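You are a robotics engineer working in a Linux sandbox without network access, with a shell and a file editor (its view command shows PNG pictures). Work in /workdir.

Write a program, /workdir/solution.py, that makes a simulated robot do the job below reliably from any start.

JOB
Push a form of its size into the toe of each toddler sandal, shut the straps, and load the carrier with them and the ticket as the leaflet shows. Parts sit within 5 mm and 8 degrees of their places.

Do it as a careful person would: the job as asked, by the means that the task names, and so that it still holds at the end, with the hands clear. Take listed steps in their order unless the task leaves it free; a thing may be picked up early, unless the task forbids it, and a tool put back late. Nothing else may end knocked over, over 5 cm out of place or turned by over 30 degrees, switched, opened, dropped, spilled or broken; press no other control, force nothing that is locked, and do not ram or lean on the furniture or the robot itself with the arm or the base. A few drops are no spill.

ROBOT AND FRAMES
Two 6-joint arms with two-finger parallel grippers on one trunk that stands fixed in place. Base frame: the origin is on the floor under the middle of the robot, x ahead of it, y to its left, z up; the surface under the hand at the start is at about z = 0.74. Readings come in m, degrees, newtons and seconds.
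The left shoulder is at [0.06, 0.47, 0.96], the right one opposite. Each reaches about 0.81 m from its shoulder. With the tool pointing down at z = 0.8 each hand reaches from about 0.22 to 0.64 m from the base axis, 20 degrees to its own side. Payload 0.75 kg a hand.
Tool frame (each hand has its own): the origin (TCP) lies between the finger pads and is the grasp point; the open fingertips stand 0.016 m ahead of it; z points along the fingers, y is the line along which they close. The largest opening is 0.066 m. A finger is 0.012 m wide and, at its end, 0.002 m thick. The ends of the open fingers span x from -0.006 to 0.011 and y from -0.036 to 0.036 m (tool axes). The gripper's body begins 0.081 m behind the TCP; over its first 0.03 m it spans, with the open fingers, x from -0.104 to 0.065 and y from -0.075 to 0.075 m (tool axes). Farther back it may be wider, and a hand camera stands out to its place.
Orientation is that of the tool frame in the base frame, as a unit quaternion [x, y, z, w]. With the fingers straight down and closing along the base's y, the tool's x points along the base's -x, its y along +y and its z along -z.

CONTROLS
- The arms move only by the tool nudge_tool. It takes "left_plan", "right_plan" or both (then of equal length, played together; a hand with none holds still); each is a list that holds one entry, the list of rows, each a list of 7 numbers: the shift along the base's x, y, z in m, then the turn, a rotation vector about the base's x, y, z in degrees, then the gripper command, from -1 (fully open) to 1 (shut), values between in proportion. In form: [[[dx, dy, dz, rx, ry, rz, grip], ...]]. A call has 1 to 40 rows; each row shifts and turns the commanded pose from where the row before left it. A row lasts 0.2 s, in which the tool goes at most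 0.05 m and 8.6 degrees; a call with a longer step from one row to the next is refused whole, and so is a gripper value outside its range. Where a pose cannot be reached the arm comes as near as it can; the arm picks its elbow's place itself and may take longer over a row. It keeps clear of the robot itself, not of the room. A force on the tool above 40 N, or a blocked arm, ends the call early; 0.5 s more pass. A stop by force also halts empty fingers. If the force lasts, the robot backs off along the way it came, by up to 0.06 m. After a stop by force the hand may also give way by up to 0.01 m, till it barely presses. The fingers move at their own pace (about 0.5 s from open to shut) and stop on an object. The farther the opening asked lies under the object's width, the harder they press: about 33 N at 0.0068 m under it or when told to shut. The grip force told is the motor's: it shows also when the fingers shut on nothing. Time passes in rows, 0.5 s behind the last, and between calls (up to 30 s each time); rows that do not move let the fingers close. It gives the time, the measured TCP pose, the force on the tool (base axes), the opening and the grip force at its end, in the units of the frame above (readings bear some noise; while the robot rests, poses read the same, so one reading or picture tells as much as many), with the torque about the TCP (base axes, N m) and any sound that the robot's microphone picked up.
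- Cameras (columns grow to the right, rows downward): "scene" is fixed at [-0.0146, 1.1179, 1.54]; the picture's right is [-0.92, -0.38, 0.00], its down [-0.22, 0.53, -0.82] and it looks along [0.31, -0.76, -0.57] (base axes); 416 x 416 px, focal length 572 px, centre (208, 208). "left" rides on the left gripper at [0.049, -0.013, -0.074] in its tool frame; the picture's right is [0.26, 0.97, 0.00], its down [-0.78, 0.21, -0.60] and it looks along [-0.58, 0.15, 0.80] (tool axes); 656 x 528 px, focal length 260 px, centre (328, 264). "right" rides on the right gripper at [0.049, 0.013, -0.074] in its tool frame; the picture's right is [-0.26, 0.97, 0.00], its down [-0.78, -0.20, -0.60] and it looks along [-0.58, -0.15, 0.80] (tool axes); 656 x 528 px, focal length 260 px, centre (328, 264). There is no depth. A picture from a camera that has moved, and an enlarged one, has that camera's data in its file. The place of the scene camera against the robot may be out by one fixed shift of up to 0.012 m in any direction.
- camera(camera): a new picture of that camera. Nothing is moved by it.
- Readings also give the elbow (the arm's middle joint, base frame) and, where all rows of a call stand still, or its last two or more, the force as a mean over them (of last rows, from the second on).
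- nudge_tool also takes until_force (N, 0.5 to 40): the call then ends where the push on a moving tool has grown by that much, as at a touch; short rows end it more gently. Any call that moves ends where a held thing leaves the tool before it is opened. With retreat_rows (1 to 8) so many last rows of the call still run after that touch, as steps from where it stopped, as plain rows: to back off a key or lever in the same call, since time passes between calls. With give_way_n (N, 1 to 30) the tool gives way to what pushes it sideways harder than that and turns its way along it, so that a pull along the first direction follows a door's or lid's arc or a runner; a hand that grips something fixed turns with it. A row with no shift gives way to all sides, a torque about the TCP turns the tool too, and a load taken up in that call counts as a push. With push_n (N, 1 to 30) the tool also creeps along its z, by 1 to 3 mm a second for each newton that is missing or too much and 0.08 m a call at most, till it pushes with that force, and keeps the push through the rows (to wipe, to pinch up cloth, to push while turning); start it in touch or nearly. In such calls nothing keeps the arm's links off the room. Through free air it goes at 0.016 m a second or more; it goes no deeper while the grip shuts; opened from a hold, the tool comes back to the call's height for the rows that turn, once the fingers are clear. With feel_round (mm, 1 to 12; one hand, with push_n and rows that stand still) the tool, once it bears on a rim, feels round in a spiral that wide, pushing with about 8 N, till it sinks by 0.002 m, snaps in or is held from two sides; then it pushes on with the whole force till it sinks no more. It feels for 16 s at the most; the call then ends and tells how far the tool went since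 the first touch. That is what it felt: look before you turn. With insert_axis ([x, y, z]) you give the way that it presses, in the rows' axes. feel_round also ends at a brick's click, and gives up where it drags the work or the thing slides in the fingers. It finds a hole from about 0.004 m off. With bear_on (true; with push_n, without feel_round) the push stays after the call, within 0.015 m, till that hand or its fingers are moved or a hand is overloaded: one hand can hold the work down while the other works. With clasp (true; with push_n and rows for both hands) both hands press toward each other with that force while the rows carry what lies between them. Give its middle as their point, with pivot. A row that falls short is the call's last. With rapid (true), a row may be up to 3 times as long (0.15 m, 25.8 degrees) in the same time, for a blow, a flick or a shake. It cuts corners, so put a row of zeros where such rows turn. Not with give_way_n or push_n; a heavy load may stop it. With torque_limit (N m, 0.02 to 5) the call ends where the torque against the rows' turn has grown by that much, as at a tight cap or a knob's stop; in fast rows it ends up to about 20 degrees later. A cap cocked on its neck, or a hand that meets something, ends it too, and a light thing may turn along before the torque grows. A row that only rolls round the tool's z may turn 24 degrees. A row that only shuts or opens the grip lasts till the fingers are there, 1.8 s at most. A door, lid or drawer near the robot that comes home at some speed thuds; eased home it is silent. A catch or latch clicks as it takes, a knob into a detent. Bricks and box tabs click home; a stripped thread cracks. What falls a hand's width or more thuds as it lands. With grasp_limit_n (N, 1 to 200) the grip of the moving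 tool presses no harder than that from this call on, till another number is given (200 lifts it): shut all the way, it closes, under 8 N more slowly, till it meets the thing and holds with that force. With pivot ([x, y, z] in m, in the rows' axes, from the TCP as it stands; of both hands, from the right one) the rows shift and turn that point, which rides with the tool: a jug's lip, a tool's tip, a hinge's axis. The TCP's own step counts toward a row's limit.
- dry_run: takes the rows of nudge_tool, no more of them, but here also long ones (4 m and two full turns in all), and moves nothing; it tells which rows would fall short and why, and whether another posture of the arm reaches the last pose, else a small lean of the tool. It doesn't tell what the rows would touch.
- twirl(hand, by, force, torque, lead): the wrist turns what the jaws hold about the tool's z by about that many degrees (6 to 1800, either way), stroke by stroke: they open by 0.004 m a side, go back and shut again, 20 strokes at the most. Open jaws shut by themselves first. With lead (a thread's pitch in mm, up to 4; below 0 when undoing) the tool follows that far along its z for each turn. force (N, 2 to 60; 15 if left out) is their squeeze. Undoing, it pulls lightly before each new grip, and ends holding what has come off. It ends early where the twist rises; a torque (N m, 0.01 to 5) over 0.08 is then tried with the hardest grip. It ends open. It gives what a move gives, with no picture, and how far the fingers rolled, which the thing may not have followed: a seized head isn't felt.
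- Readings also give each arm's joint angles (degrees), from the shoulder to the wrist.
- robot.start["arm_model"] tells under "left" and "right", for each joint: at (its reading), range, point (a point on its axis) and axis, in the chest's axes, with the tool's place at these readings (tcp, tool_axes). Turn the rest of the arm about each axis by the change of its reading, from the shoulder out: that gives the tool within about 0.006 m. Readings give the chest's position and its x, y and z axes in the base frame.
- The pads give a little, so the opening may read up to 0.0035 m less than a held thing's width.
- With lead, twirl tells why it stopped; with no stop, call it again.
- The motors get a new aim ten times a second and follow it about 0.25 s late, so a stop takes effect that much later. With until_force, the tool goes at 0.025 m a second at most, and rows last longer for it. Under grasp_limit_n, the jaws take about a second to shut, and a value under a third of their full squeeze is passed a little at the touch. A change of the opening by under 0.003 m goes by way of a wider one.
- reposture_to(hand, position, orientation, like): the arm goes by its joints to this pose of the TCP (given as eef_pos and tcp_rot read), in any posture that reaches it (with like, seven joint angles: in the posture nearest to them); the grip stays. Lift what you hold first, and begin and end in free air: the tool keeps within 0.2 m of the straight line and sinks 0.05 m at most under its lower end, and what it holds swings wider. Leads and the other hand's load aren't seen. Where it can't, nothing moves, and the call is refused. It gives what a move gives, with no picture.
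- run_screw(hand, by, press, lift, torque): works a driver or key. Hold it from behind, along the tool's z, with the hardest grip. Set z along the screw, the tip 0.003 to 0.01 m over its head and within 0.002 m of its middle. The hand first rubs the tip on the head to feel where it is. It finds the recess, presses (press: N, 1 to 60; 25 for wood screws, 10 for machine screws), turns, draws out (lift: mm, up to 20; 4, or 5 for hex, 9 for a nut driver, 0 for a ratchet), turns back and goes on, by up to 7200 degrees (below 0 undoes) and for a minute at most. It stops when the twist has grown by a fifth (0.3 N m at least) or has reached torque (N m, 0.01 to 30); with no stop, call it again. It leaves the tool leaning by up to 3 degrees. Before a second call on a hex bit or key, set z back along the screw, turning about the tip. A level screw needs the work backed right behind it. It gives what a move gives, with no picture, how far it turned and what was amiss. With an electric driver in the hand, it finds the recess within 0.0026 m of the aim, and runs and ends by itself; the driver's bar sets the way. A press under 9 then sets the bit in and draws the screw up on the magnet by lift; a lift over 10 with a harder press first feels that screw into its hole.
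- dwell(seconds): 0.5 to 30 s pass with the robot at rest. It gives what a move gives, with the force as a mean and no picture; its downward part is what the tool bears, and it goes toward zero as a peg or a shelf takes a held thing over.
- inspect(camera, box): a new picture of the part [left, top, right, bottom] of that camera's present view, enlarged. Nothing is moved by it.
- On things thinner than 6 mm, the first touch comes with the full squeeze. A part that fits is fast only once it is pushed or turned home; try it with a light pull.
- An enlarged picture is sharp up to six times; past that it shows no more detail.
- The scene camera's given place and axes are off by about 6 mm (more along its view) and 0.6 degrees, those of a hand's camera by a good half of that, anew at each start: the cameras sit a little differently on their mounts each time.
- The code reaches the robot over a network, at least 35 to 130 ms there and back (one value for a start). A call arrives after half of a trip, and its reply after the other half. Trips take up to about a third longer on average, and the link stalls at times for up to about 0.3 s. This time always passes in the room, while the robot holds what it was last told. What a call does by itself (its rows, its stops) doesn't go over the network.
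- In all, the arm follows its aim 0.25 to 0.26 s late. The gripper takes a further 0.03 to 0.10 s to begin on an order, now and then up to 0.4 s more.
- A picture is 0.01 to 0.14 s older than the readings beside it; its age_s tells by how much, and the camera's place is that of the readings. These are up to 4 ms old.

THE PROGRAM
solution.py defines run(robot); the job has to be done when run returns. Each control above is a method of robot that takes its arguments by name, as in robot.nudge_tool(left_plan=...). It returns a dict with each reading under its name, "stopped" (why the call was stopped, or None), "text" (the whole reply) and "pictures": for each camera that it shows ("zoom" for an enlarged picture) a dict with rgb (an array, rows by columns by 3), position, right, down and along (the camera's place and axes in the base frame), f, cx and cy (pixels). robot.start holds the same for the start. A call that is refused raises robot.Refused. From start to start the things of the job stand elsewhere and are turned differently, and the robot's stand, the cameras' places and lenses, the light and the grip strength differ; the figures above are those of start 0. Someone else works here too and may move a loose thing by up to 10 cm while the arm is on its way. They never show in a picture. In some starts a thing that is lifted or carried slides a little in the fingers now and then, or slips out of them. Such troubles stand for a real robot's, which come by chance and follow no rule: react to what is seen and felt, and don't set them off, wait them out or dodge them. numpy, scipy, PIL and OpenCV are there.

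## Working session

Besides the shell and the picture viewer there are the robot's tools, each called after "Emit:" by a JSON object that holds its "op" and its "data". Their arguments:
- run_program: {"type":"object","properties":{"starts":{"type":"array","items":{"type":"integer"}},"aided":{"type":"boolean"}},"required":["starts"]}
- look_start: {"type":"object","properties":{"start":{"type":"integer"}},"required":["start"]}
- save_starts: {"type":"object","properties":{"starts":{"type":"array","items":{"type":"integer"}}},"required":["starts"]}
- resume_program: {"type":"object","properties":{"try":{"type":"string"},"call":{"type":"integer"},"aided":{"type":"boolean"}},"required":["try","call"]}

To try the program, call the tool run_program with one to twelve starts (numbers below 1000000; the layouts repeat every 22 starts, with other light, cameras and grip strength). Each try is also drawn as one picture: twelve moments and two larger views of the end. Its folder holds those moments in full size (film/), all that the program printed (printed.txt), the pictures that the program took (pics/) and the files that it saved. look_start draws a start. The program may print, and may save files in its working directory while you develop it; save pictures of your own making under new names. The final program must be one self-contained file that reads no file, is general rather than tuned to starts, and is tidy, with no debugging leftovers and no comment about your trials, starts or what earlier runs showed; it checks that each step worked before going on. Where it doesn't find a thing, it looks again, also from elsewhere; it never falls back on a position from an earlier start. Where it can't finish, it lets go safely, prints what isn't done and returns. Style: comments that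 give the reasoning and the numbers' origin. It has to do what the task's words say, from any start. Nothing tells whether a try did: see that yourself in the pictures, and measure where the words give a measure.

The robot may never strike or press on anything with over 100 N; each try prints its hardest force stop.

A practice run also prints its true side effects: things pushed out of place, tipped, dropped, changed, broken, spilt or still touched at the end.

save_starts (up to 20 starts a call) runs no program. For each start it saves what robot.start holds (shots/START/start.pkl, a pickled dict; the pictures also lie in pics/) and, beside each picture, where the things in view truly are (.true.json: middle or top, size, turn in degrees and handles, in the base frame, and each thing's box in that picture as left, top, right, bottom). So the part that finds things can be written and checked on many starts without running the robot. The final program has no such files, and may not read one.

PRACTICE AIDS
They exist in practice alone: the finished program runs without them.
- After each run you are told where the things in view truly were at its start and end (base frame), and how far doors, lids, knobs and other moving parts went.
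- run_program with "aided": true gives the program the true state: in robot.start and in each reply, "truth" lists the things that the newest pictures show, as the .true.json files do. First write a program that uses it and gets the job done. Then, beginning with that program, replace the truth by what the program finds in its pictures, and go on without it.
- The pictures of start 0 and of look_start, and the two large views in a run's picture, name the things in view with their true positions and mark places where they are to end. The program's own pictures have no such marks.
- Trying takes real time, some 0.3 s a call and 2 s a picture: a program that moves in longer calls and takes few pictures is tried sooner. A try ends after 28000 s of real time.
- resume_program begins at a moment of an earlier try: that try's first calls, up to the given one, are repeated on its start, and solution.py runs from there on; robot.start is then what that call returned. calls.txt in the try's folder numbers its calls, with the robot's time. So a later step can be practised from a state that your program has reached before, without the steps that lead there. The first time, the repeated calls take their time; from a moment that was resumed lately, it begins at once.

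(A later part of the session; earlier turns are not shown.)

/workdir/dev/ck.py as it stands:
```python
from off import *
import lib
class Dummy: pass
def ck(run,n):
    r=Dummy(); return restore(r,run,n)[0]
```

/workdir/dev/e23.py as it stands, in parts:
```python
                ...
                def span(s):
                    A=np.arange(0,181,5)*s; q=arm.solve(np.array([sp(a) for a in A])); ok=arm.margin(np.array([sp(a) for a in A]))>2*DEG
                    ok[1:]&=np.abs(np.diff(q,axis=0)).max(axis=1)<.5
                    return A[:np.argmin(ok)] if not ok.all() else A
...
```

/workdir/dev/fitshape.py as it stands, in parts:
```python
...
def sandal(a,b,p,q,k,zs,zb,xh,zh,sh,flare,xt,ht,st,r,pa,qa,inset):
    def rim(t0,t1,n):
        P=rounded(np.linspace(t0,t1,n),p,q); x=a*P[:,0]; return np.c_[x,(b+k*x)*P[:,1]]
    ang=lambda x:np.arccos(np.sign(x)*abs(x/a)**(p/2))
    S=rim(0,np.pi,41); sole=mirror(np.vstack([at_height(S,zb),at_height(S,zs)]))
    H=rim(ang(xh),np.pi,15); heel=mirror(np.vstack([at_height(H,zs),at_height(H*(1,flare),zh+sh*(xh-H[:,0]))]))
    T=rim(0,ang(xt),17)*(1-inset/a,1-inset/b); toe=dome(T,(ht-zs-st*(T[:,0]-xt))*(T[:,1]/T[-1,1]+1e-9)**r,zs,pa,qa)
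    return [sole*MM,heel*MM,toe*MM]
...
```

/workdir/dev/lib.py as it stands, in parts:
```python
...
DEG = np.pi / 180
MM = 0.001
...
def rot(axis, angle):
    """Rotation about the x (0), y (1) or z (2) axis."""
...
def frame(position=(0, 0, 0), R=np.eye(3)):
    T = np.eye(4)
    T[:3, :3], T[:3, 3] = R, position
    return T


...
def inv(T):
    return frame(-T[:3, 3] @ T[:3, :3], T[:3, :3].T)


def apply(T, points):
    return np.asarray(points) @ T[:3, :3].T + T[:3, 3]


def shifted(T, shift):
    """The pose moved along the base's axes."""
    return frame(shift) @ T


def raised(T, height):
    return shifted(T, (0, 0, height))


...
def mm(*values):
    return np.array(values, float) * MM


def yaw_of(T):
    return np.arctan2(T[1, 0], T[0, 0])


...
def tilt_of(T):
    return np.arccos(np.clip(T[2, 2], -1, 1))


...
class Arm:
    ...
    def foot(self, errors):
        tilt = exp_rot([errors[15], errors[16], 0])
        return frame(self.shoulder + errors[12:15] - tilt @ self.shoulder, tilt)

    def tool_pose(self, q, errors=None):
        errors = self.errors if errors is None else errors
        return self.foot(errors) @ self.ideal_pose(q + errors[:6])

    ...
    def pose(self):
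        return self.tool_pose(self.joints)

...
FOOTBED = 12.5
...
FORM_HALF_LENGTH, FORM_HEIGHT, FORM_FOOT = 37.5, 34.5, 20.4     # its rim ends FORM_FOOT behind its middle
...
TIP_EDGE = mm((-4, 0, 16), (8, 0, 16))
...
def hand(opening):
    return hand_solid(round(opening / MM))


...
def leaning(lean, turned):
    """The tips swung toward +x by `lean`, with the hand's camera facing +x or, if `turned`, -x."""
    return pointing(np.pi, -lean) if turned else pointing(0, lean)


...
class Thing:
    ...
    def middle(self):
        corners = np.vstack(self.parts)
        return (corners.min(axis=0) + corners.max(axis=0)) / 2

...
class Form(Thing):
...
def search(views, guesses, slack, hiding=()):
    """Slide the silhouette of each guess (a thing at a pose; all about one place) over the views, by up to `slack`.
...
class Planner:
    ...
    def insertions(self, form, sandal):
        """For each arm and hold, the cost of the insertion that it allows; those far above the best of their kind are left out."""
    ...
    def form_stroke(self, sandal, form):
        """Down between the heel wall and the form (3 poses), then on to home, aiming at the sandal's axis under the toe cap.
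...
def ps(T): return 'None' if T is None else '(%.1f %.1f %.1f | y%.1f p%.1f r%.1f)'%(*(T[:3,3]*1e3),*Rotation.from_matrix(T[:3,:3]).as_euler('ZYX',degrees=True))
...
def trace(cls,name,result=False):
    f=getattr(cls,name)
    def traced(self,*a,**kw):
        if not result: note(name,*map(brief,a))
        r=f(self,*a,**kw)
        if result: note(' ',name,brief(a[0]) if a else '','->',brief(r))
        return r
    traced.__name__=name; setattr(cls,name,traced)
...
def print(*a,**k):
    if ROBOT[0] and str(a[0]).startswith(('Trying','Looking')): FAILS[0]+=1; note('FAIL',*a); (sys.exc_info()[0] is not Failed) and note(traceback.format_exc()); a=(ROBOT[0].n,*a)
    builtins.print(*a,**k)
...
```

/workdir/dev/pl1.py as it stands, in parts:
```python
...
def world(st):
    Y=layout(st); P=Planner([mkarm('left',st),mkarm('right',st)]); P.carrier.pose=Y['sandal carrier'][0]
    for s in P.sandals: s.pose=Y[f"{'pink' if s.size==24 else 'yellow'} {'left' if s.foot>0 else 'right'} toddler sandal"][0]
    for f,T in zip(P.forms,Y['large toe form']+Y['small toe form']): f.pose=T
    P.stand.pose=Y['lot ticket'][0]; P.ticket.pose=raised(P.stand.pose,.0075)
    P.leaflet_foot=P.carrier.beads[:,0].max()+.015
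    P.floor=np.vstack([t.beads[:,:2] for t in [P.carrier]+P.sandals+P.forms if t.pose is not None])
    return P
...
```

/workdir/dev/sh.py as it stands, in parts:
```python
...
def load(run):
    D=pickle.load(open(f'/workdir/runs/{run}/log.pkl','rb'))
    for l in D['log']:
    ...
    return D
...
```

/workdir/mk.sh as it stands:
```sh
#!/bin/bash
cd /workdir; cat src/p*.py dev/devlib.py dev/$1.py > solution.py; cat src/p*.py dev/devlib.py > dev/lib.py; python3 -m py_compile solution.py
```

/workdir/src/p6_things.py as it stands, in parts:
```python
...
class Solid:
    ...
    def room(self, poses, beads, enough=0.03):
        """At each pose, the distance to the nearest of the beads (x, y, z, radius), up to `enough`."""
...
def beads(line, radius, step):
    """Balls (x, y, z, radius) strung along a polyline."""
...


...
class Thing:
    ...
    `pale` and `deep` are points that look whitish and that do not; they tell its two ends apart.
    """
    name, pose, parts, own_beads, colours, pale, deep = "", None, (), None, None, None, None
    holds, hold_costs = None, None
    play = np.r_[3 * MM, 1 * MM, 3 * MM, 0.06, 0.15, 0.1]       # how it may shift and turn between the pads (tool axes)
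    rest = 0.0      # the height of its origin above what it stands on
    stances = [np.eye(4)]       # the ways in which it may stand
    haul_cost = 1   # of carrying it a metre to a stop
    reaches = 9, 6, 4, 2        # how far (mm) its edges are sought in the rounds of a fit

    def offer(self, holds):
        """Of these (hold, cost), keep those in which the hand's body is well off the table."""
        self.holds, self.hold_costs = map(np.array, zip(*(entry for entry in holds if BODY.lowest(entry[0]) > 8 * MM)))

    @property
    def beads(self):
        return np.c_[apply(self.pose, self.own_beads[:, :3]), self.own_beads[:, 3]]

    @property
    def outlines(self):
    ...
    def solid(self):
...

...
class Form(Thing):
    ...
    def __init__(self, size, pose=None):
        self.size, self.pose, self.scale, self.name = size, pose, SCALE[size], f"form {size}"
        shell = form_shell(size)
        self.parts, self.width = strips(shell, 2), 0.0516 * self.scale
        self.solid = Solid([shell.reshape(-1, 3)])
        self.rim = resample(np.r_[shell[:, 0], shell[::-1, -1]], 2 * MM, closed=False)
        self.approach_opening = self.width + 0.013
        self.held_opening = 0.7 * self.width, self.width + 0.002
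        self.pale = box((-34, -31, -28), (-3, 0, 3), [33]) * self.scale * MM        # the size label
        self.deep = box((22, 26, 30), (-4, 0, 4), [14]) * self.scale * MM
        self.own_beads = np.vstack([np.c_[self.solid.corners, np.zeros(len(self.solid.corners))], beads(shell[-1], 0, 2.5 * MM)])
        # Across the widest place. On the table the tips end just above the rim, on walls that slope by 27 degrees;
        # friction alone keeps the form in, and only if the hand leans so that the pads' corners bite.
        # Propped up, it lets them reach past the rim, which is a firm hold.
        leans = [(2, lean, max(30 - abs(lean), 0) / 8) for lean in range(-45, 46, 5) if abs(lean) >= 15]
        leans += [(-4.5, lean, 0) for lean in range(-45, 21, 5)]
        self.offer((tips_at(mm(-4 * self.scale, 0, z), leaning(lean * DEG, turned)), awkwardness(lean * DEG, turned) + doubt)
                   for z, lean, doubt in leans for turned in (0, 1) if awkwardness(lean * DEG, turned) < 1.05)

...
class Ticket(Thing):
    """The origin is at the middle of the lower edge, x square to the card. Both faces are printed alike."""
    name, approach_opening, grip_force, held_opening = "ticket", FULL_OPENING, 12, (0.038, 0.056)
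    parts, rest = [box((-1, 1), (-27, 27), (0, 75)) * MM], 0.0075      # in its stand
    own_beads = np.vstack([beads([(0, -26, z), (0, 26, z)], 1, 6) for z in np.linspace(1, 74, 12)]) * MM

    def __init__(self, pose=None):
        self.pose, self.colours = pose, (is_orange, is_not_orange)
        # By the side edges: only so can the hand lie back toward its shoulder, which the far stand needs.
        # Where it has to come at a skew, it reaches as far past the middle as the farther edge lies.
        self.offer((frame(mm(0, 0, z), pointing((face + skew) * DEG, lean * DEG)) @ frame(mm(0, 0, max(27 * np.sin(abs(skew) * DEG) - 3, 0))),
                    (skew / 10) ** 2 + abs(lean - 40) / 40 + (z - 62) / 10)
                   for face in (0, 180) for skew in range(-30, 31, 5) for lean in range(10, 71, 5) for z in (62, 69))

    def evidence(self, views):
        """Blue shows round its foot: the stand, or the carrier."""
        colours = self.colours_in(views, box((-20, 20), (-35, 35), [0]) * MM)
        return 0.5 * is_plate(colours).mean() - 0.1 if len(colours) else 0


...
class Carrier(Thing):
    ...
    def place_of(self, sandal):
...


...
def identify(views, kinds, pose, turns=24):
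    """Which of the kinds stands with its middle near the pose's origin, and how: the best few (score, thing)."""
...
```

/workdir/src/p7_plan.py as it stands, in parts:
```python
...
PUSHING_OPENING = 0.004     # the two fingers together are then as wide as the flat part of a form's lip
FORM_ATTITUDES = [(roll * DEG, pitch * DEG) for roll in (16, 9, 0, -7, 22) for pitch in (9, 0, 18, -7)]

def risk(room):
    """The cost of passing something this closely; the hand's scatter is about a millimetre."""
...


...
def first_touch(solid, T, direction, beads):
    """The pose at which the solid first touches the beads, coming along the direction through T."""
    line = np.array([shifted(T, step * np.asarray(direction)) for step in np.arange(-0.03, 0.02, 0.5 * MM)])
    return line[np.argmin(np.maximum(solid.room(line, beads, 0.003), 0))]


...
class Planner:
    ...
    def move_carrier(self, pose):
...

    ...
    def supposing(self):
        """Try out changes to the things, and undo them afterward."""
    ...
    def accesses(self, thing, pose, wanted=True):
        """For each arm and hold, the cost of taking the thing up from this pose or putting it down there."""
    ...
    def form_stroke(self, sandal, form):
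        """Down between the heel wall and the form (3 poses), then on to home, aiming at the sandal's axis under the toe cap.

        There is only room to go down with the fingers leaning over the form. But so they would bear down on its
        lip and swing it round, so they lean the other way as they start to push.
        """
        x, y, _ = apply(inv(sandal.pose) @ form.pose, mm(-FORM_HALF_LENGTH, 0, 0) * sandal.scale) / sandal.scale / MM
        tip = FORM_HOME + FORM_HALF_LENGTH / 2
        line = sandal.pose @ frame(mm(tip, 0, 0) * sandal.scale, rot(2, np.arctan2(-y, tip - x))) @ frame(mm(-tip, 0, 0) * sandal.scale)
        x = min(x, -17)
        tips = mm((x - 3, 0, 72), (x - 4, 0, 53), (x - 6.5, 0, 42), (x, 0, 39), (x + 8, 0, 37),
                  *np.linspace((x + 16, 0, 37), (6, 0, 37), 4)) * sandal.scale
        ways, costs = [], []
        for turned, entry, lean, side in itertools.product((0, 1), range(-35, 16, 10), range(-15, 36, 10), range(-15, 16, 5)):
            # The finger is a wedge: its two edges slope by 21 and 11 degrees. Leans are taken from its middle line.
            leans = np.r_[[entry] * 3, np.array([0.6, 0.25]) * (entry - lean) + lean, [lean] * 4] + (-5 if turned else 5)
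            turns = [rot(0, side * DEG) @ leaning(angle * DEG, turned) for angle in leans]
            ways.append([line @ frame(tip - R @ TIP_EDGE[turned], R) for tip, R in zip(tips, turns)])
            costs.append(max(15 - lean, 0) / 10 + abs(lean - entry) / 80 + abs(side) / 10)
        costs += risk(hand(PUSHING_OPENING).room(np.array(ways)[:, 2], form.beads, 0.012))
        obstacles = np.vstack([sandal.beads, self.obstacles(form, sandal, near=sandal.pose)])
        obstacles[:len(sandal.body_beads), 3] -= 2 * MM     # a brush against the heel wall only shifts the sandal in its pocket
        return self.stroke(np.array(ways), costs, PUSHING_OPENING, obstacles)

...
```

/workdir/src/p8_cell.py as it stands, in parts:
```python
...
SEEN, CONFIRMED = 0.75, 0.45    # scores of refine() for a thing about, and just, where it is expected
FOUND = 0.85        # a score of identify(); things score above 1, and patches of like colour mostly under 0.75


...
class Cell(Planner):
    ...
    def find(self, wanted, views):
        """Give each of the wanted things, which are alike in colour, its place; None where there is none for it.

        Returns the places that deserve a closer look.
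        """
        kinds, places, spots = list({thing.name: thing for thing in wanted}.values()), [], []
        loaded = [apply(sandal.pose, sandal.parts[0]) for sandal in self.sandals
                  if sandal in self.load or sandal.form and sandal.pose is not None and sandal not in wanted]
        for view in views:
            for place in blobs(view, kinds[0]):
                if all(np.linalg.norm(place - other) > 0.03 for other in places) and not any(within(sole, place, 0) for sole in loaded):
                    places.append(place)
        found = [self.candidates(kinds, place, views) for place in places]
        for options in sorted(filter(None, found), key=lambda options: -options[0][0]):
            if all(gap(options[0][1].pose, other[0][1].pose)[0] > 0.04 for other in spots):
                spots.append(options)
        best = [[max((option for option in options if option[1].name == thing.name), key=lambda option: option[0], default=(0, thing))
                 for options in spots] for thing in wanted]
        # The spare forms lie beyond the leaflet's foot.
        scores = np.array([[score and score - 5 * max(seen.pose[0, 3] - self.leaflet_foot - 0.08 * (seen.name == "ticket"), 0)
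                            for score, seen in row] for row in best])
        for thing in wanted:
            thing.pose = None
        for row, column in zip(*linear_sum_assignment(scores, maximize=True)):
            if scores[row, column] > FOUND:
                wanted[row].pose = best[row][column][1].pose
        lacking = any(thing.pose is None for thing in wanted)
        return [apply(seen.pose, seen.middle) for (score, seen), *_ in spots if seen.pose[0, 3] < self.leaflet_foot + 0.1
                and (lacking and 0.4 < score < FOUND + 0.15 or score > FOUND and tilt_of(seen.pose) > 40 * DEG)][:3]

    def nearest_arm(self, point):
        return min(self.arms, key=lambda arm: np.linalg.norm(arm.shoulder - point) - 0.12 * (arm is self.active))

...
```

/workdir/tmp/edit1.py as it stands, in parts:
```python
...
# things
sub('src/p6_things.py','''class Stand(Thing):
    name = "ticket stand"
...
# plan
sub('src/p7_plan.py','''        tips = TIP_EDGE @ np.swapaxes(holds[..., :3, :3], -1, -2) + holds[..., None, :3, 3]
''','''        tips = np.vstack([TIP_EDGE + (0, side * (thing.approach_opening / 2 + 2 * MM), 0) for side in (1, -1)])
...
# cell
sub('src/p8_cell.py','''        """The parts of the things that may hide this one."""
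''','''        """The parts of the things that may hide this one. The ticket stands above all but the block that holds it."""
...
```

```bash
cd /workdir && python3 - <<'E'
import sys; sys.path.insert(0,'dev'); from ed import *
f='src/p6_things.py'
sub(f,'''        self.own_beads = np.vstack([np.c_[self.solid.corners, np.zeros(len(self.solid.corners))], beads(shell[-1], 0, 2.5 * MM)])
''','''        arches = [beads(shell[-3] + share * (shell[-1] - shell[-3]), 0, 2.5 * MM) for share in (0.6, 0.75, 0.88, 1)]
        self.own_beads = np.vstack([np.c_[self.solid.corners, np.zeros(len(self.solid.corners))], *arches])
''')
sub(f,'''    reaches = 9, 6, 4, 2        # how far (mm) its edges are sought in the rounds of a fit
''','''    reaches = 9, 6, 4, 2        # how far (mm) its edges are sought in the rounds of a fit
    found = 0.85    # a score of identify(); things score above 1, and patches of like colour mostly under 0.75
    beyond = 0.0    # how far it may stand past the leaflet's foot; the spare forms lie back there
''')
sub(f,'''    own_beads = np.vstack([beads([(0, -26, z), (0, 26, z)], 1, 6) for z in np.linspace(1, 74, 12)]) * MM
''','''    own_beads = np.vstack([beads([(0, -26, z), (0, 26, z)], 1, 6) for z in np.linspace(1, 74, 12)]) * MM
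    found, beyond = 0.6, 0.2        # from afar its white print pales the orange; but nothing else has that colour
''')
sub(f,"for skew in range(-30, 31, 5) for lean in range(10, 71, 5) for z in (62, 69))","for skew in range(-15, 16, 5) for lean in range(10, 71, 5) for z in (62, 69))")
sub(f,'''        # Where it has to come at a skew, it reaches as far past the middle as the farther edge lies.
''','''        # Where it has to come at a skew, it reaches as far past the middle as the farther edge lies.
        # At a skew of 25 degrees, the squeeze turns the card out of the fingers.
''')
f='src/p8_cell.py'
sub(f,'''FOUND = 0.85        # a score of identify(); things score above 1, and patches of like colour mostly under 0.75
''','')
span(f,"        # The spare forms lie beyond the leaflet's foot.","    def nearest_arm",'''        enough, farthest = kinds[0].found, self.leaflet_foot + kinds[0].beyond
        scores = np.array([[score and score - 5 * max(seen.pose[0, 3] - farthest, 0) for score, seen in row] for row in best])
        for thing in wanted:
            thing.pose = None
        for row, column in zip(*linear_sum_assignment(scores, maximize=True)):
            if scores[row, column] > enough:
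                wanted[row].pose = best[row][column][1].pose
        lacking = any(thing.pose is None for thing in wanted)
        return [apply(seen.pose, seen.middle) for (score, seen), *_ in spots if seen.pose[0, 3] < farthest + 0.1
                and (lacking and 0.4 < score < enough + 0.15 or score > enough and tilt_of(seen.pose) > 40 * DEG)][:3]

''')
sub('src/p7_plan.py',"np.arange(-0.03, 0.02, 0.5 * MM)","np.arange(-0.03, 0.04, 0.5 * MM)")
E
grep -n FOUND src/*.py; ./mk.sh e12; cd dev; export OMP_NUM_THREADS=1; cat > tk2.py <<'E'
from pl1 import *
st=int(sys.argv[1])
P=world(st)
for s in P.sandals: s.pose=P.carrier.place_of(s); s.strap=0; P.load.append(s)
P.forms=[]; t=P.ticket; arm=P.arms[1]; sp=P.stand.pose; c0=P.carrier.pose
def lab(h): 
    z=h[:3,2]; return 'lean%d skew%d z%d'%(round(np.arccos(-z[2])/DEG),round((np.arctan2(z[1],z[0])/DEG+90)%180-90),h[2,3]*1e3)
face=0 if np.cos(yaw_of(sp))>0 else 1
def table(c):
    R={}
    for h,k in zip(t.holds,c):
        z=h[:3,2]; key=(round(np.arccos(-z[2])/DEG),round((np.arctan2(z[1],z[0])/DEG+90)%180-90)); R[key]=min(R.get(key,np.inf),k-0)
    return ' '.join('%d/%d:%.1f'%(*k,v) for k,v in sorted(R.items(),key=lambda e:e[1])[:12] if v<20)
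print('pick',table(P.accesses(t,t.pose)[1]))
for dx,dy,turn in [(-40,0,0),(-30,-30,0),(0,-40,0),(-30,-30,10),(-30,-30,20),(-40,0,-15)]:
    with P.supposing():
        P.stand.pose=shifted(sp@frame(R=rot(2,turn*DEG)),mm(dx,dy,0)); t.pose=raised(P.stand.pose,.0075)
        print('pick',dx,dy,turn,'standhold %.1f'%P.accesses(P.stand,P.stand.pose).min(),table(P.accesses(t,t.pose)[1]))
for dx in 0,-40:
  for dy in 0,-50,-100,-150,-200,-250:
    with P.supposing():
        P.move_carrier(shifted(c0,mm(dx,dy,0)))
        print('place',dx,dy,'room %.0f'%(1e3*P.carrier.solid.room(P.carrier.pose,P.stand.beads)),table(P.accesses(t,P.carrier.pose@Carrier.slot)[1]))
E
python3 tk2.py 12; python3 tk2.py 4
```

```text
pick 
pick -40 0 0 standhold 1.2 55/15:1.9 50/15:1.9 60/15:2.0 45/15:2.1 65/15:2.1 70/15:2.4
pick -30 -30 0 standhold 1.2 55/10:1.4 50/10:1.4 60/10:1.4 45/10:1.6 65/10:1.6 50/15:1.7 55/15:1.7 45/15:1.7 60/15:1.8 65/15:1.9 40/15:2.0 70/15:2.0
pick 0 -40 0 standhold 1.7 
pick -30 -30 10 standhold 1.6 50/5:0.7 55/5:0.7 45/5:0.7 60/5:0.8 55/0:0.8 50/0:0.8 65/5:0.8 40/5:0.9 45/10:0.9 60/0:0.9 50/10:0.9 55/10:0.9
pick -30 -30 20 standhold inf 45/0:0.4 50/0:0.4 40/0:0.5 55/0:0.5 45/5:0.5 40/5:0.5 60/0:0.5 50/5:0.5 55/5:0.5 65/0:0.6 60/5:0.6 65/5:0.7
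pick -40 0 -15 standhold 1.1 
place 0 0 room 30 
place 0 -50 room 30 
place 0 -100 room 11 45/5:1.2 45/10:1.2 50/5:1.3 50/0:1.3 50/10:1.3 45/15:1.8 50/15:1.9 55/0:4.0 55/15:4.9
place 0 -150 room -4 40/0:0.4 40/5:0.4 45/0:0.5 45/5:0.6 40/-5:0.6 45/-5:0.6 35/5:0.7 35/0:0.7 45/10:0.8 40/10:0.8 50/0:0.8 50/5:1.0
place 0 -200 room -1 40/0:0.2 35/0:0.3 40/5:0.3 40/-5:0.4 45/0:0.4 35/5:0.4 30/0:0.4 35/-5:0.5 45/-5:0.5 45/5:0.5 30/5:0.6 30/-5:0.6
place 0 -250 room 5 40/0:0.2 35/0:0.3 40/-5:0.3 40/5:0.4 30/0:0.4 35/5:0.4 35/-5:0.4 25/0:0.5 45/0:0.5 30/5:0.5 30/-5:0.5 45/-5:0.5
place -40 0 room 30 
place -40 -50 room 30 45/10:1.3 50/5:1.3 50/10:1.4 45/5:1.5 50/0:1.6 45/15:1.7 50/15:1.9 55/0:4.2 55/15:4.7
place -40 -100 room 30 40/0:0.3 40/5:0.4 45/0:0.5 45/5:0.5 40/-5:0.6 35/0:0.6 35/5:0.6 45/-5:0.6 45/10:0.8 40/10:0.8 50/0:0.8 35/10:0.9
place -40 -150 room 30 40/0:0.2 35/0:0.3 40/5:0.3 40/-5:0.3 45/0:0.4 30/0:0.4 35/5:0.4 35/-5:0.4 45/-5:0.5 30/5:0.5 45/5:0.5 30/-5:0.5
place -40 -200 room 30 40/0:0.2 35/0:0.3 40/-5:0.3 30/0:0.4 40/5:0.4 35/5:0.4 35/-5:0.4 45/0:0.4 25/0:0.4 30/5:0.5 30/-5:0.5 45/-5:0.5
place -40 -250 room 30 40/0:0.3 35/0:0.3 40/-5:0.3 30/0:0.3 35/-5:0.4 25/0:0.4 35/5:0.4 30/5:0.5 30/-5:0.5 40/5:0.5 20/0:0.5 25/5:0.5
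pick 60/0:1.0 60/-5:1.0 65/0:1.0 55/-5:1.1 65/-5:1.1 70/-5:1.1 55/0:1.2 70/0:1.2 55/-10:1.4 50/-5:1.6 65/5:1.7 60/5:1.7
pick -40 0 0 standhold inf 45/0:0.3 50/0:0.4 40/0:0.4 45/-5:0.5 40/-5:0.5 45/5:0.5 55/0:0.5 50/5:0.5 60/0:0.5 55/5:0.5 65/0:0.5 40/5:0.6
pick -30 -30 0 standhold inf 50/0:0.4 45/0:0.4 55/0:0.4 60/0:0.5 40/0:0.5 45/-5:0.5 65/0:0.5 50/-5:0.5 40/-5:0.5 50/5:0.6 45/5:0.6 55/5:0.6
pick 0 -40 0 standhold inf 60/0:0.8 60/-5:0.8 55/-5:0.9 65/-5:0.9 65/0:0.9 55/0:0.9 70/-5:1.0 50/-5:1.0 70/0:1.0 55/-10:1.2 50/-10:1.3 60/5:1.3
pick -30 -30 10 standhold inf 50/0:0.5 55/0:0.5 60/0:0.6 50/-5:0.6 45/-5:0.6 55/-5:0.6 45/0:0.6 60/-5:0.6 65/0:0.6 65/-5:0.7 40/-5:0.7 70/0:0.8
pick -30 -30 20 standhold inf 55/-5:0.8 60/-5:0.9 50/-5:0.9 65/-5:0.9 50/-10:1.0 55/-10:1.0 45/-5:1.1 60/-10:1.1 60/0:1.1 55/0:1.1 70/-5:1.1 45/-10:1.1
pick -40 0 -15 standhold inf 45/0:0.3 40/0:0.3 45/5:0.4 45/-5:0.4 40/5:0.4 40/-5:0.4 35/0:0.6 35/5:0.7 35/-5:0.7 45/10:0.8 45/-10:0.8 40/10:0.9
place 0 0 room 30 45/10:1.0 45/5:1.0 50/5:1.2 50/10:1.3 40/10:1.3 50/0:1.5 45/15:1.5 40/15:1.7 50/15:1.8 55/0:4.2 55/15:4.7
place 0 -50 room 30 40/0:0.3 40/5:0.4 45/0:0.5 35/0:0.5 45/5:0.5 35/5:0.5 40/-5:0.6 45/-5:0.7 45/10:0.8 40/10:0.8 50/0:0.8 30/5:0.8
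place 0 -100 room 30 40/0:0.2 35/0:0.3 40/5:0.3 40/-5:0.4 45/0:0.4 30/0:0.4 35/5:0.4 35/-5:0.4 45/5:0.5 30/5:0.5 45/-5:0.5 25/0:0.6
place 0 -150 room 30 40/0:0.2 35/0:0.3 40/5:0.3 40/-5:0.3 30/0:0.4 45/0:0.4 35/5:0.4 35/-5:0.4 25/0:0.4 30/5:0.5 30/-5:0.5 45/-5:0.5
place 0 -200 room 30 40/0:0.2 35/0:0.3 40/-5:0.3 30/0:0.3 40/5:0.4 35/-5:0.4 35/5:0.4 45/0:0.4 25/0:0.4 30/5:0.5 30/-5:0.5 45/-5:0.5
place 0 -250 room 30 40/0:0.2 35/0:0.3 40/-5:0.3 30/0:0.3 35/-5:0.4 25/0:0.4 35/5:0.4 40/5:0.4 30/-5:0.5 30/5:0.5 45/0:0.5 20/0:0.5
place -40 0 room 30 40/0:0.3 40/5:0.4 45/0:0.5 35/0:0.5 35/5:0.5 45/5:0.5 40/-5:0.6 45/-5:0.7 30/5:0.7 45/10:0.7 40/10:0.8 50/0:0.8
place -40 -50 room 30 40/0:0.2 35/0:0.3 40/5:0.3 40/-5:0.3 30/0:0.4 45/0:0.4 35/5:0.4 35/-5:0.4 25/0:0.5 30/5:0.5 45/5:0.5 45/-5:0.5
place -40 -100 room 30 40/0:0.2 35/0:0.3 40/5:0.3 40/-5:0.3 30/0:0.3 45/0:0.4 35/5:0.4 35/-5:0.4 25/0:0.4 30/5:0.5 30/-5:0.5 45/5:0.5
place -40 -150 room 30 40/0:0.2 35/0:0.3 40/-5:0.3 40/5:0.3 30/0:0.3 45/0:0.4 35/-5:0.4 35/5:0.4 25/0:0.4 30/5:0.5 30/-5:0.5 45/-5:0.5
place -40 -200 room 30 40/0:0.2 35/0:0.3 40/-5:0.3 30/0:0.3 35/-5:0.4 40/5:0.4 45/0:0.4 25/0:0.4 35/5:0.4 30/-5:0.5 30/5:0.5 20/0:0.5
place -40 -250 room 30 40/0:0.3 35/0:0.3 30/0:0.3 40/-5:0.4 35/-5:0.4 25/0:0.4 30/-5:0.5 35/5:0.5 30/5:0.5 20/0:0.5 45/0:0.5 45/-5:0.5
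```

```bash
cd /workdir/dev; export OMP_NUM_THREADS=1; cat > fl1.py <<'E'
from pl1 import *
st=int(sys.argv[1]); dx=int(sys.argv[2])
P=world(st); c0=P.carrier.pose
for t in P.things: print(t.name,ps(t.pose)) if dx==0 else 0
P.forms=[]
for s in P.sandals: s.pose=None
for s in P.sandals:
    line=s.name
    for y in -250,-180,-120,-60,0,60,120,180,250:
        with P.supposing():
            dy=y*MM-(c0@Carrier.pockets[s.size,s.foot])[1,3]
            P.move_carrier(shifted(c0,(dx*MM,dy,0)))
            s.pose=P.carrier.place_of(s); s.strap=s.strap_rest; P.load.append(s)
            form=Form(s.size,s.pose@frame(mm(-11,4,FOOTBED*s.scale)))
            line+=' | %d: %.0f %.1f'%(y,P.insertions(form,s).min(),P.form_stroke(s,form)[0])
        s.pose=None
    print(line,flush=True)
    s.pose=P.carrier.place_of(s); s.strap=0; P.load.append(s)
E
(python3 fl1.py 3 -60 > ../tmp/a.txt &); python3 fl1.py 3 0; sleep 10; cat ../tmp/a.txt
```

```text
carrier (525.0 10.0 740.0 | y-177.0 p0.0 r0.0)
ticket stand (667.0 -333.0 740.0 | y5.0 p0.0 r0.0)
ticket (667.0 -333.0 747.5 | y5.0 p0.0 r0.0)
sandal 24 L (432.5 -479.0 740.0 | y-86.0 p0.0 r0.0)
sandal 24 R (570.8 373.3 740.0 | y-108.0 p0.0 r0.0)
sandal 21 L (579.0 -371.7 740.0 | y90.0 p0.0 r0.0)
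sandal 21 R (358.1 331.7 740.0 | y-12.0 p0.0 r0.0)
form 24 (308.0 138.0 740.0 | y88.0 p0.0 r0.0)
form 24 (338.0 -156.0 740.0 | y-133.0 p0.0 r0.0)
form 21 (346.0 9.0 740.0 | y39.0 p0.0 r0.0)
form 21 (420.0 -294.0 740.0 | y-97.0 p0.0 r0.0)
sandal 24 L | -250: 5 2.4 | -180: 5 3.3 | -120: 5 4.6 | -60: 6 6.8 | 0: 8 inf | 60: 9 46.6 | 120: 8 4.5 | 180: 6 3.1 | 250: 4 2.4
sandal 24 R | -250: 5 2.3 | -180: 7 2.8 | -120: 10 4.2 | -60: 11 17.8 | 0: 10 inf | 60: 6 6.3 | 120: 5 4.4 | 180: 7 2.9 | 250: 7 2.3
sandal 21 L | -250: 7 4.2 | -180: 7 4.6 | -120: 7 5.5 | -60: 7 7.8 | 0: 18 inf | 60: 18 8.3 | 120: 18 5.7 | 180: 9 4.8 | 250: 7 4.2
sandal 21 R | -250: 8 4.7 | -180: 9 5.5 | -120: 17 6.6 | -60: 17 111.2 | 0: 10 inf | 60: 8 6.9 | 120: 8 5.6 | 180: 9 4.8 | 250: 9 4.0
sandal 24 L | -250: 5 1.5 | -180: 5 1.6 | -120: 4 2.5 | -60: 4 4.0 | 0: 5 6.0 | 60: 8 4.1 | 120: 5 2.5 | 180: 4 1.6 | 250: 4 1.5
sandal 24 R | -250: 5 1.5 | -180: 5 1.5 | -120: 7 2.4 | -60: 10 4.0 | 0: 5 5.5 | 60: 5 3.8 | 120: 5 2.4 | 180: 7 1.5 | 250: 7 1.5
sandal 21 L | -250: 7 3.3 | -180: 7 3.3 | -120: 7 4.2 | -60: 7 5.2 | 0: 7 7.6 | 60: 18 5.3 | 120: 9 4.2 | 180: 7 3.4 | 250: 7 3.3
```

View /workdir/runs/056_start3/film.png

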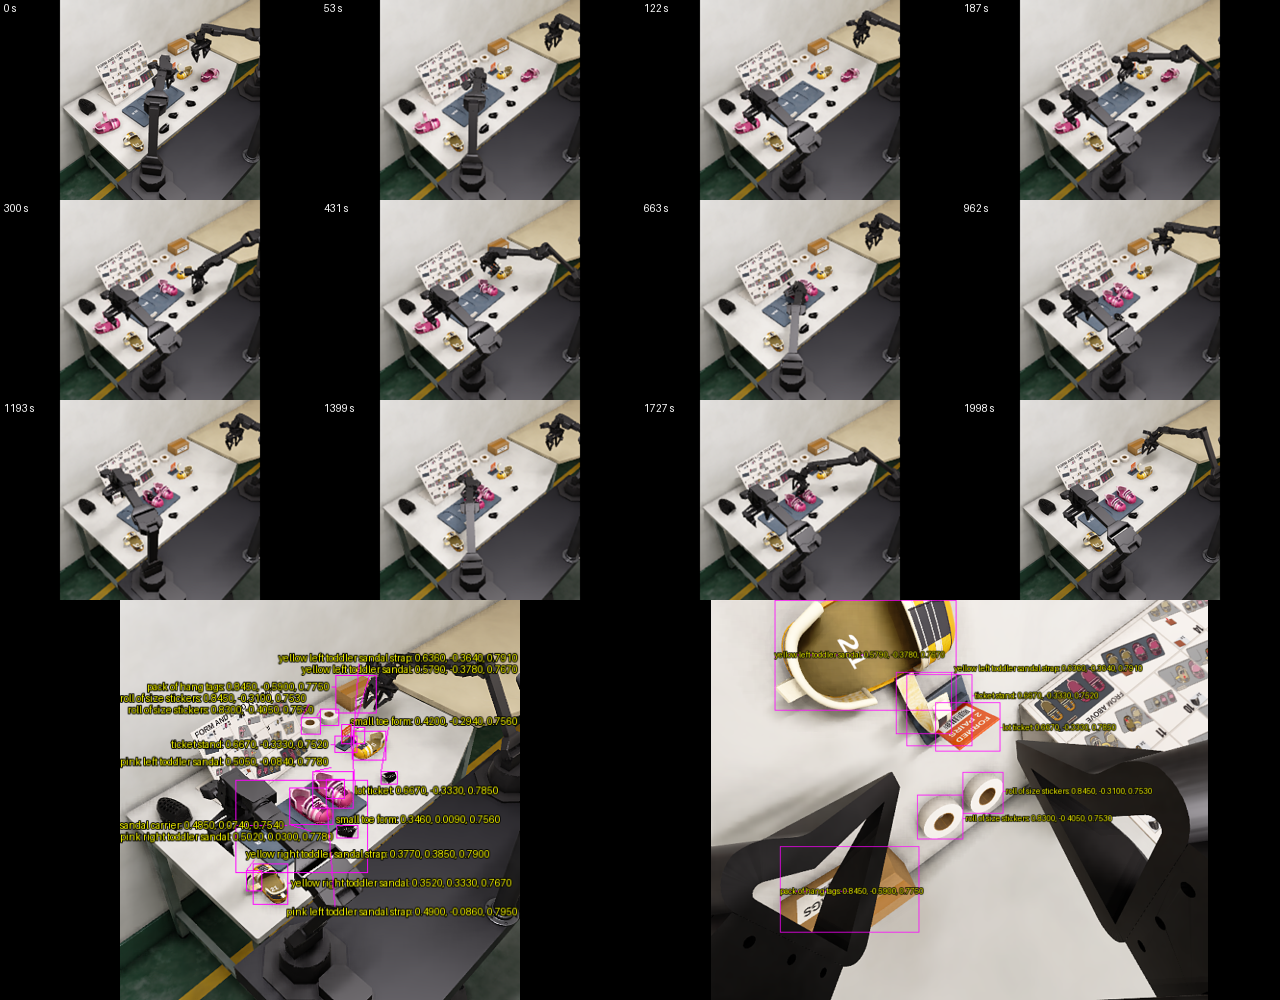

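```bash
cd /workdir/dev; export OMP_NUM_THREADS=1; cat > sv1.py <<'E'
from ck import *
import re,glob
for run in sys.argv[1:]:
    D=pickle.load(open(f'/workdir/runs/{run}/log.pkl','rb')); T=open(f'/workdir/runs/{run}/trace.txt').read().split('\n')
    cks=sorted(int(f.split('ck')[-1][:-4]) for f in glob.glob(f'/workdir/runs/{run}/ck*.pkl'))
    for i,l in enumerate(T):
        if ' shove sandal' not in l: continue
        n=int(l.split('/')[0]); name=re.search(r'sandal \d+ .',l)[0]
        g=lambda l:re.search(r'true \((\S+) (\S+) \S+\) y(\S+)',l)
        a=g(T[i-1]); b=next((g(m) for m in T[i+1:] if '   form (' in m),None)
        if not a or not b or float(a[1])>10: continue
        j=ck(run,max(c for c in cks if c<=n)); s=[s for s in j.sandals if s.name==name][0]
        L=next((L for L in D['lags'] if L['n']>n and L['tag'].startswith('shove') and not L['free']),None)
        if L is None or L['n']>n+12: continue
        arm=[x for x in j.arms if x.name==L['arm']][0]; P=inv(s.pose)@arm.tool_pose(L['path'][-1]); z=P[:3,2]
        print(run[:3],run[9:],name[7:],L['arm'][0],'lean %3.0f side %3.0f turned %d'%(np.arctan2(z[0],-z[2])/DEG,np.arctan2(z[1],-z[2])/DEG,P[0,0]>0),'lag',(L['d'][:3]*1e3).round(),'(%s %s %s) -> (%s %s %s)'%(*a.groups(),*b.groups()),'nose %.0f'%(float(b[2])+37.5*s.scale*np.sin(float(b[3])*DEG)))
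E
python3 sv1.py $(cd ../runs; ls -d 056_* 055_*)
```

```text
055 1 24 L l lean  10 side   0 turned 1 lag [-1. -2.  0.] (-10.1 -2.9 5) -> (39.9 -2.6 3) nose -1
055 20 24 L r lean  10 side   0 turned 1 lag [3. 1. 3.] (-4.0 -2.0 -1) -> (40.0 -0.8 1) nose -0
055 20 24 R l lean   0 side   5 turned 1 lag [2. 1. 3.] (-9.0 8.0 4) -> (40.9 5.8 2) nose 7
055 20 21 L l lean  10 side  -0 turned 1 lag [2. 1. 1.] (-7.3 3.0 4) -> (35.7 0.0 -1) nose -1
055 20 21 R l lean  10 side   5 turned 1 lag [2. 1. 3.] (-10.2 4.1 2) -> (35.8 4.3 -2) nose 3
055 3 24 L r lean -10 side  -0 turned 1 lag [4. 1. 3.] (-9.1 -1.9 1) -> (39.2 0.8 2) nose 2
055 45 24 L l lean  10 side   0 turned 1 lag [-2. -0. -0.] (-7.0 0.0 -1) -> (41.0 -1.5 0) nose -2
055 45 24 R l lean  20 side  -1 turned 0 lag [-1. -1.  0.] (-8.0 2.0 -5) -> (38.0 -1.8 -4) nose -4
055 45 21 L l lean  21 side -14 turned 0 lag [-1.  0.  0.] (-8.3 -2.0 0) -> (35.7 -2.7 1) nose -2
055 45 21 R r lean  11 side  10 turned 1 lag [-3.  2.  0.] (-9.2 4.1 0) -> (35.8 4.3 -2) nose 3
055 7 24 L l lean  10 side   0 turned 1 lag [-2. -1. -0.] (-7.9 -1.1 4) -> (39.3 -2.0 3) nose -0
055 7 24 R l lean  10 side   0 turned 1 lag [-2. -3. -0.] (-3.9 -0.7 -1) -> (39.5 -2.2 1) nose -2
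055 7 21 L l lean  20 side  -9 turned 0 lag [-1. -1.  2.] (-8.6 -5.3 -3) -> (35.5 -3.9 1) nose -3
055 7 21 R r lean  10 side   4 turned 1 lag [-2.  2.  0.] (-6.8 4.0 -2) -> (36.7 3.0 -3) nose 1
056 1 24 L l lean  10 side   1 turned 1 lag [-1. -2.  0.] (-6.1 -2.0 4) -> (40.0 -1.6 2) nose -0
056 1 24 R l lean  20 side  -0 turned 1 lag [-2. -3.  0.] (-8.0 2.0 0) -> (39.0 -2.0 0) nose -2
056 1 21 L l lean  21 side -14 turned 0 lag [-1. -1.  0.] (-8.2 -2.0 4) -> (36.8 -2.2 2) nose -1
056 1 21 R r lean  10 side   4 turned 1 lag [-2.  3.  1.] (-6.3 3.0 -3) -> (36.7 1.5 -3) nose -0
056 10 24 L l lean  20 side   0 turned 0 lag [-2. -1.  0.] (-13.0 -1.0 0) -> (39.0 0.8 3) nose 3
056 10 24 R l lean  10 side  -0 turned 1 lag [-3. -3. -1.] (-10.9 4.1 2) -> (41.0 0.2 0) nose 0
056 10 21 L l lean  10 side   0 turned 1 lag [-4. -2. -0.] (-10.3 -1.0 0) -> (36.7 -3.0 1) nose -2
056 10 21 R r lean  30 side  -1 turned 0 lag [-1.  0. -1.] (-9.3 1.0 -2) -> (35.7 1.0 -1) nose 0
056 11 24 L l lean  10 side   0 turned 1 lag [-1. -0. -2.] (-11.2 2.8 1) -> (39.0 2.2 0) nose 2
056 11 24 R l lean  10 side   0 turned 1 lag [-2. -2.  2.] (-5.1 1.2 1) -> (39.3 -1.0 0) nose -1
056 11 21 L l lean  30 side  -1 turned 0 lag [-2. -0.  1.] (-6.3 0.0 2) -> (36.3 -0.3 0) nose -0
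056 11 21 R r lean  10 side   5 turned 1 lag [-1.  1.  1.] (-6.8 4.0 2) -> (36.6 3.5 -2) nose 2
056 12 24 L l lean  10 side   1 turned 1 lag [-1. -1.  1.] (-11.2 -1.4 5) -> (40.2 -1.6 3) nose 0
056 12 24 R l lean  10 side  -0 turned 1 lag [-3. -0. -1.] (-7.4 6.1 3) -> (40.5 2.0 -1) nose 1
056 12 21 L l lean  11 side  -9 turned 1 lag [-2. -4. -1.] (-9.1 -6.7 0) -> (36.5 -5.0 3) nose -3
056 12 21 R r lean  20 side   4 turned 0 lag [-1.  1. -0.] (-8.9 3.3 1) -> (36.8 5.8 -1) nose 5
056 13 24 L l lean  10 side   1 turned 1 lag [-2. -2. -1.] (-11.2 -4.9 2) -> (39.0 -0.8 7) nose 4
056 13 24 R l lean  10 side  -0 turned 1 lag [-3. -2.  1.] (-11.0 4.0 2) -> (41.0 -0.2 1) nose 0
056 13 21 L l lean  11 side  -9 turned 1 lag [-4. -3. -1.] (-9.4 -5.9 2) -> (35.5 -5.2 4) nose -3
056 13 21 R r lean  10 side   4 turned 1 lag [-2.  2. -0.] (-5.3 5.0 1) -> (35.7 5.0 -1) nose 4
056 14 24 L l lean  10 side   0 turned 1 lag [-1. -2.  1.] (-8.1 -0.9 2) -> (40.0 -1.5 1) nose -1
056 14 24 R r lean  30 side   3 turned 0 lag [-2.  2.  0.] (-7.8 4.0 -2) -> (40.4 5.5 -1) nose 5
056 14 21 L r lean  10 side   0 turned 1 lag [-3.  1. -0.] (-7.4 -1.9 -1) -> (35.1 1.7 -1) nose 1
056 14 21 R r lean  10 side   5 turned 1 lag [-3.  1. -1.] (-5.2 0.9 -1) -> (35.9 1.1 -3) nose -1
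056 16 24 L l lean  10 side   0 turned 1 lag [-3. -2. -0.] (-7.8 -3.0 -1) -> (40.2 -2.5 1) nose -2
056 16 24 R l lean  10 side  -0 turned 1 lag [-2.  1. -1.] (-10.5 6.8 1) -> (40.0 1.3 -2) nose -0
056 16 21 L l lean  20 side   0 turned 0 lag [-0. -1.  1.] (-7.3 0.9 1) -> (35.8 0.2 0) nose 0
056 16 21 R r lean  10 side   4 turned 1 lag [-3.  3. -0.] (-5.6 5.1 -3) -> (36.6 4.0 -4) nose 2
056 19 24 L l lean  10 side  -4 turned 1 lag [-3. -0. -3.] (-11.1 -5.9 4) -> (40.0 -2.2 5) nose 1
056 19 24 R l lean  10 side   4 turned 1 lag [-2. -1. -2.] (-9.9 6.1 -4) -> (39.0 1.2 -7) nose -3
056 19 21 L l lean  20 side   1 turned 0 lag [-2. -3.  2.] (-11.2 1.1 4) -> (35.7 0.0 4) nose 2
056 19 21 R r lean  10 side   4 turned 1 lag [-2.  1.  0.] (-5.2 3.0 -5) -> (36.7 3.0 -3) nose 1
056 21 24 L l lean  10 side   1 turned 1 lag [-1. -1.  0.] (-11.8 -5.2 2) -> (40.1 -3.4 4) nose -1
056 21 24 R l lean  10 side   0 turned 1 lag [-1. -1.  1.] (-4.0 0.1 2) -> (40.0 -1.2 0) nose -1
056 21 21 L l lean  10 side  -4 turned 1 lag [-3. -2.  2.] (-12.2 -3.2 3) -> (35.9 -2.8 5) nose 0
056 21 21 R r lean  10 side   4 turned 1 lag [-3.  2.  0.] (-9.6 5.8 0) -> (36.6 4.0 -3) nose 2
056 3 24 L r lean -10 side  -0 turned 1 lag [ 3. -2.  3.] (-10.2 -3.8 -3) -> (40.9 -3.5 -10) nose -10
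056 3 24 R l lean -20 side  16 turned 1 lag [3. 1. 8.] (-11.6 5.3 1) -> (26.7 -5.0 -20) nose -18
056 4 24 L l lean  10 side   0 turned 1 lag [-2. -2.  0.] (-6.9 -1.0 2) -> (39.6 -2.3 1) nose -2
056 4 24 R l lean  20 side  -1 turned 0 lag [-2. -1.  2.] (-10.4 2.6 1) -> (38.7 -1.7 -1) nose -2
056 4 21 L l lean  21 side  -7 turned 1 lag [-3. -4.  4.] (-4.2 -6.8 5) -> (35.6 -3.2 13) nose 4
056 4 21 R r lean  10 side   5 turned 1 lag [-2.  2.  1.] (-8.7 3.7 2) -> (36.3 6.7 -4) nose 4
056 9 24 L l lean  10 side   1 turned 1 lag [-2. -1.  1.] (-4.2 -3.2 2) -> (40.9 -3.3 2) nose -2
056 9 24 R r lean  20 side   4 turned 0 lag [-2.  1. -0.] (-11.8 4.3 1) -> (40.3 7.4 5) nose 11
056 9 21 L r lean  10 side  -0 turned 1 lag [-3.  2. -1.] (-6.3 0.0 -1) -> (34.8 0.9 -2) nose -0
056 9 21 R r lean  20 side   4 turned 0 lag [-1. -1. -0.] (-7.1 3.0 -2) -> (36.0 3.8 -2) nose 3
```

```bash
cd /workdir && python3 - <<'E'
import sys; sys.path.insert(0,'dev'); from ed import *
f='src/p7_plan.py'
span(f,"        ways, costs = [], []\n        for turned, entry, lean, side","        costs += risk(hand(PUSHING_OPENING)",'''        ways, costs = [], []
        for turned, entry, lean, side in itertools.product((0, 1), range(-35, 16, 10), range(-15, 36, 10), SIDE_LEANS):
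            # The finger is a wedge: its two edges slope by 21 and 11 degrees. Leans are taken from its middle line.
            leans = np.r_[[entry] * 3, np.array([0.6, 0.25]) * (entry - lean) + lean, [lean] * 4] + (-5 if turned else 5)
            # Leaning to one side, the fingers are set so that they still meet the lip squarely, and in its middle.
            tilt = rot(2, np.arctan(np.tan((lean - 16) * DEG) * np.sin(side * DEG))) @ rot(0, side * DEG)
            aside = ((FOOTBED + FORM_HEIGHT) * sandal.scale * MM - tips[:, 2:]) * (0, np.tan(side * DEG), 0)
            turns = [tilt @ leaning(angle * DEG, turned) for angle in leans]
            ways.append([line @ frame(tip - R @ TIP_EDGE[turned], R) for tip, R in zip(tips + aside, turns)])
            costs.append(max(15 - lean, 0) / 10 + max(-lean, 0) / 4 + abs(lean - entry) / 80 + abs(side) / 15)
''')
sub(f,"FORM_ATTITUDES =","SIDE_LEANS = 0, 5, -5, 12, -12, 20, -20, 30, -30, 40, -40\nFORM_ATTITUDES =")
E
./mk.sh e12; cd dev; export OMP_NUM_THREADS=1; cat > fl2.py <<'E'
from pl1 import *
st=int(sys.argv[1]); dx=int(sys.argv[2])
P=world(st); c0=P.carrier.pose
P.forms=[]; t=time.time()
for s in P.sandals: s.pose=None
for s in P.sandals:
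    line=s.name
    for y in -250,-180,-120,-80,-40,0,40,80,120,180,250:
        with P.supposing():
            dy=y*MM-(c0@Carrier.pockets[s.size,s.foot])[1,3]
            P.move_carrier(shifted(c0,(dx*MM,dy,0)))
            s.pose=P.carrier.place_of(s); s.strap=s.strap_rest; P.load.append(s)
            form=Form(s.size,s.pose@frame(mm(-11,4,FOOTBED*s.scale)))
            c,a,w=P.form_stroke(s,form); 
            line+=' | %d: %.1f'%(y,c)
            if a: z=(inv(s.pose)@w[-1])[:3,2]; line+=' %s %.0f/%.0f'%(a.name[0],np.arcsin(z[0])/DEG,np.arctan2(z[1],-z[2])/DEG)
        s.pose=None
    print(line,flush=True)
    s.pose=P.carrier.place_of(s); s.strap=0; P.load.append(s)
print(time.time()-t)
E
python3 fl2.py 3 0;  python3 fl2.py 20 0
```

```text
sandal 24 L | -250: 2.4 r -0/0 | -180: 3.1 r -0/-5 | -120: 5.6 r -10/-5 | -80: 6.8 r -8/-21 | -40: 11.3 r -19/-14 | 0: inf | 40: 1795.9 l -18/15 | 80: 16.9 l -19/7 | 120: 5.6 l -10/6 | 180: 2.9 l 0/5 | 250: 2.4 l -0/0
sandal 24 R | -250: 2.3 r 10/-0 | -180: 2.8 r -0/0 | -120: 5.5 r -10/0 | -80: 10.8 r -20/1 | -40: 7867.7 r -17/-23 | 0: inf | 40: 10.6 l -15/24 | 80: 6.4 l -9/13 | 120: 4.8 l 2/20 | 180: 2.8 l 0/5 | 250: 2.1 l 10/5
sandal 21 L | -250: 4.0 r 10/-5 | -180: 4.6 r -0/0 | -120: 6.7 r 0/-20 | -80: 8.3 r -10/-12 | -40: 11.9 r -19/-14 | 0: inf | 40: 7868.0 l -15/24 | 80: 11.4 l -20/1 | 120: 7.0 l -10/0 | 180: 4.6 l 0/5 | 250: 4.1 l 10/5
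sandal 21 R | -250: 4.4 r 0/5 | -180: 5.5 r -0/0 | -120: 8.6 r -10/0 | -80: 14.7 r -20/1 | -40: 7865.4 r -6/-31 | 0: 7870.2 r -12/-34 | 40: 10.9 l -3/31 | 80: 7.2 l -8/13 | 120: 5.6 l 2/20 | 180: 4.5 l 0/5 | 250: 3.9 l 10/5
8.521437406539917
sandal 24 L | -250: 1.5 r 10/-0 | -180: 1.5 r 10/-0 | -120: 2.3 r 10/-5 | -80: 3.0 r -0/-5 | -40: 4.3 r 0/-12 | 0: 6.6 r -9/-12 | 40: 5.5 l -10/6 | 80: 2.9 l 0/5 | 120: 2.4 l -0/0 | 180: 1.5 l 10/-0 | 250: 1.5 l 10/-0
sandal 24 R | -250: 1.5 r 10/-0 | -180: 1.5 r 10/-0 | -120: 2.4 r -0/0 | -80: 3.0 r -0/0 | -40: 5.7 r -10/0 | 0: 6.6 l -7/21 | 40: 4.5 l 2/20 | 80: 2.8 l 0/5 | 120: 2.4 l 10/5 | 180: 1.5 l 10/-0 | 250: 1.5 l 10/-0
sandal 21 L | -250: 3.3 r 10/-0 | -180: 3.3 r 10/-0 | -120: 4.2 r 10/-5 | -80: 4.8 r -0/-5 | -40: 6.3 r 0/-20 | 0: 9.3 r -8/-21 | 40: 8.0 l -10/6 | 80: 4.8 l 0/5 | 120: 4.2 l -0/0 | 180: 3.4 l 10/-0 | 250: 3.3 l 10/-0
sandal 21 R | -250: 4.3 r 20/-1 | -180: 3.7 r 10/5 | -120: 4.6 r 0/5 | -80: 6.6 r -10/6 | -40: 11.4 r -19/7 | 0: 8.2 l -7/21 | 40: 5.5 l 2/20 | 80: 4.7 l 0/5 | 120: 4.3 l 11/12 | 180: 3.6 l 10/5 | 250: 3.6 l 10/5
8.510066986083984
```

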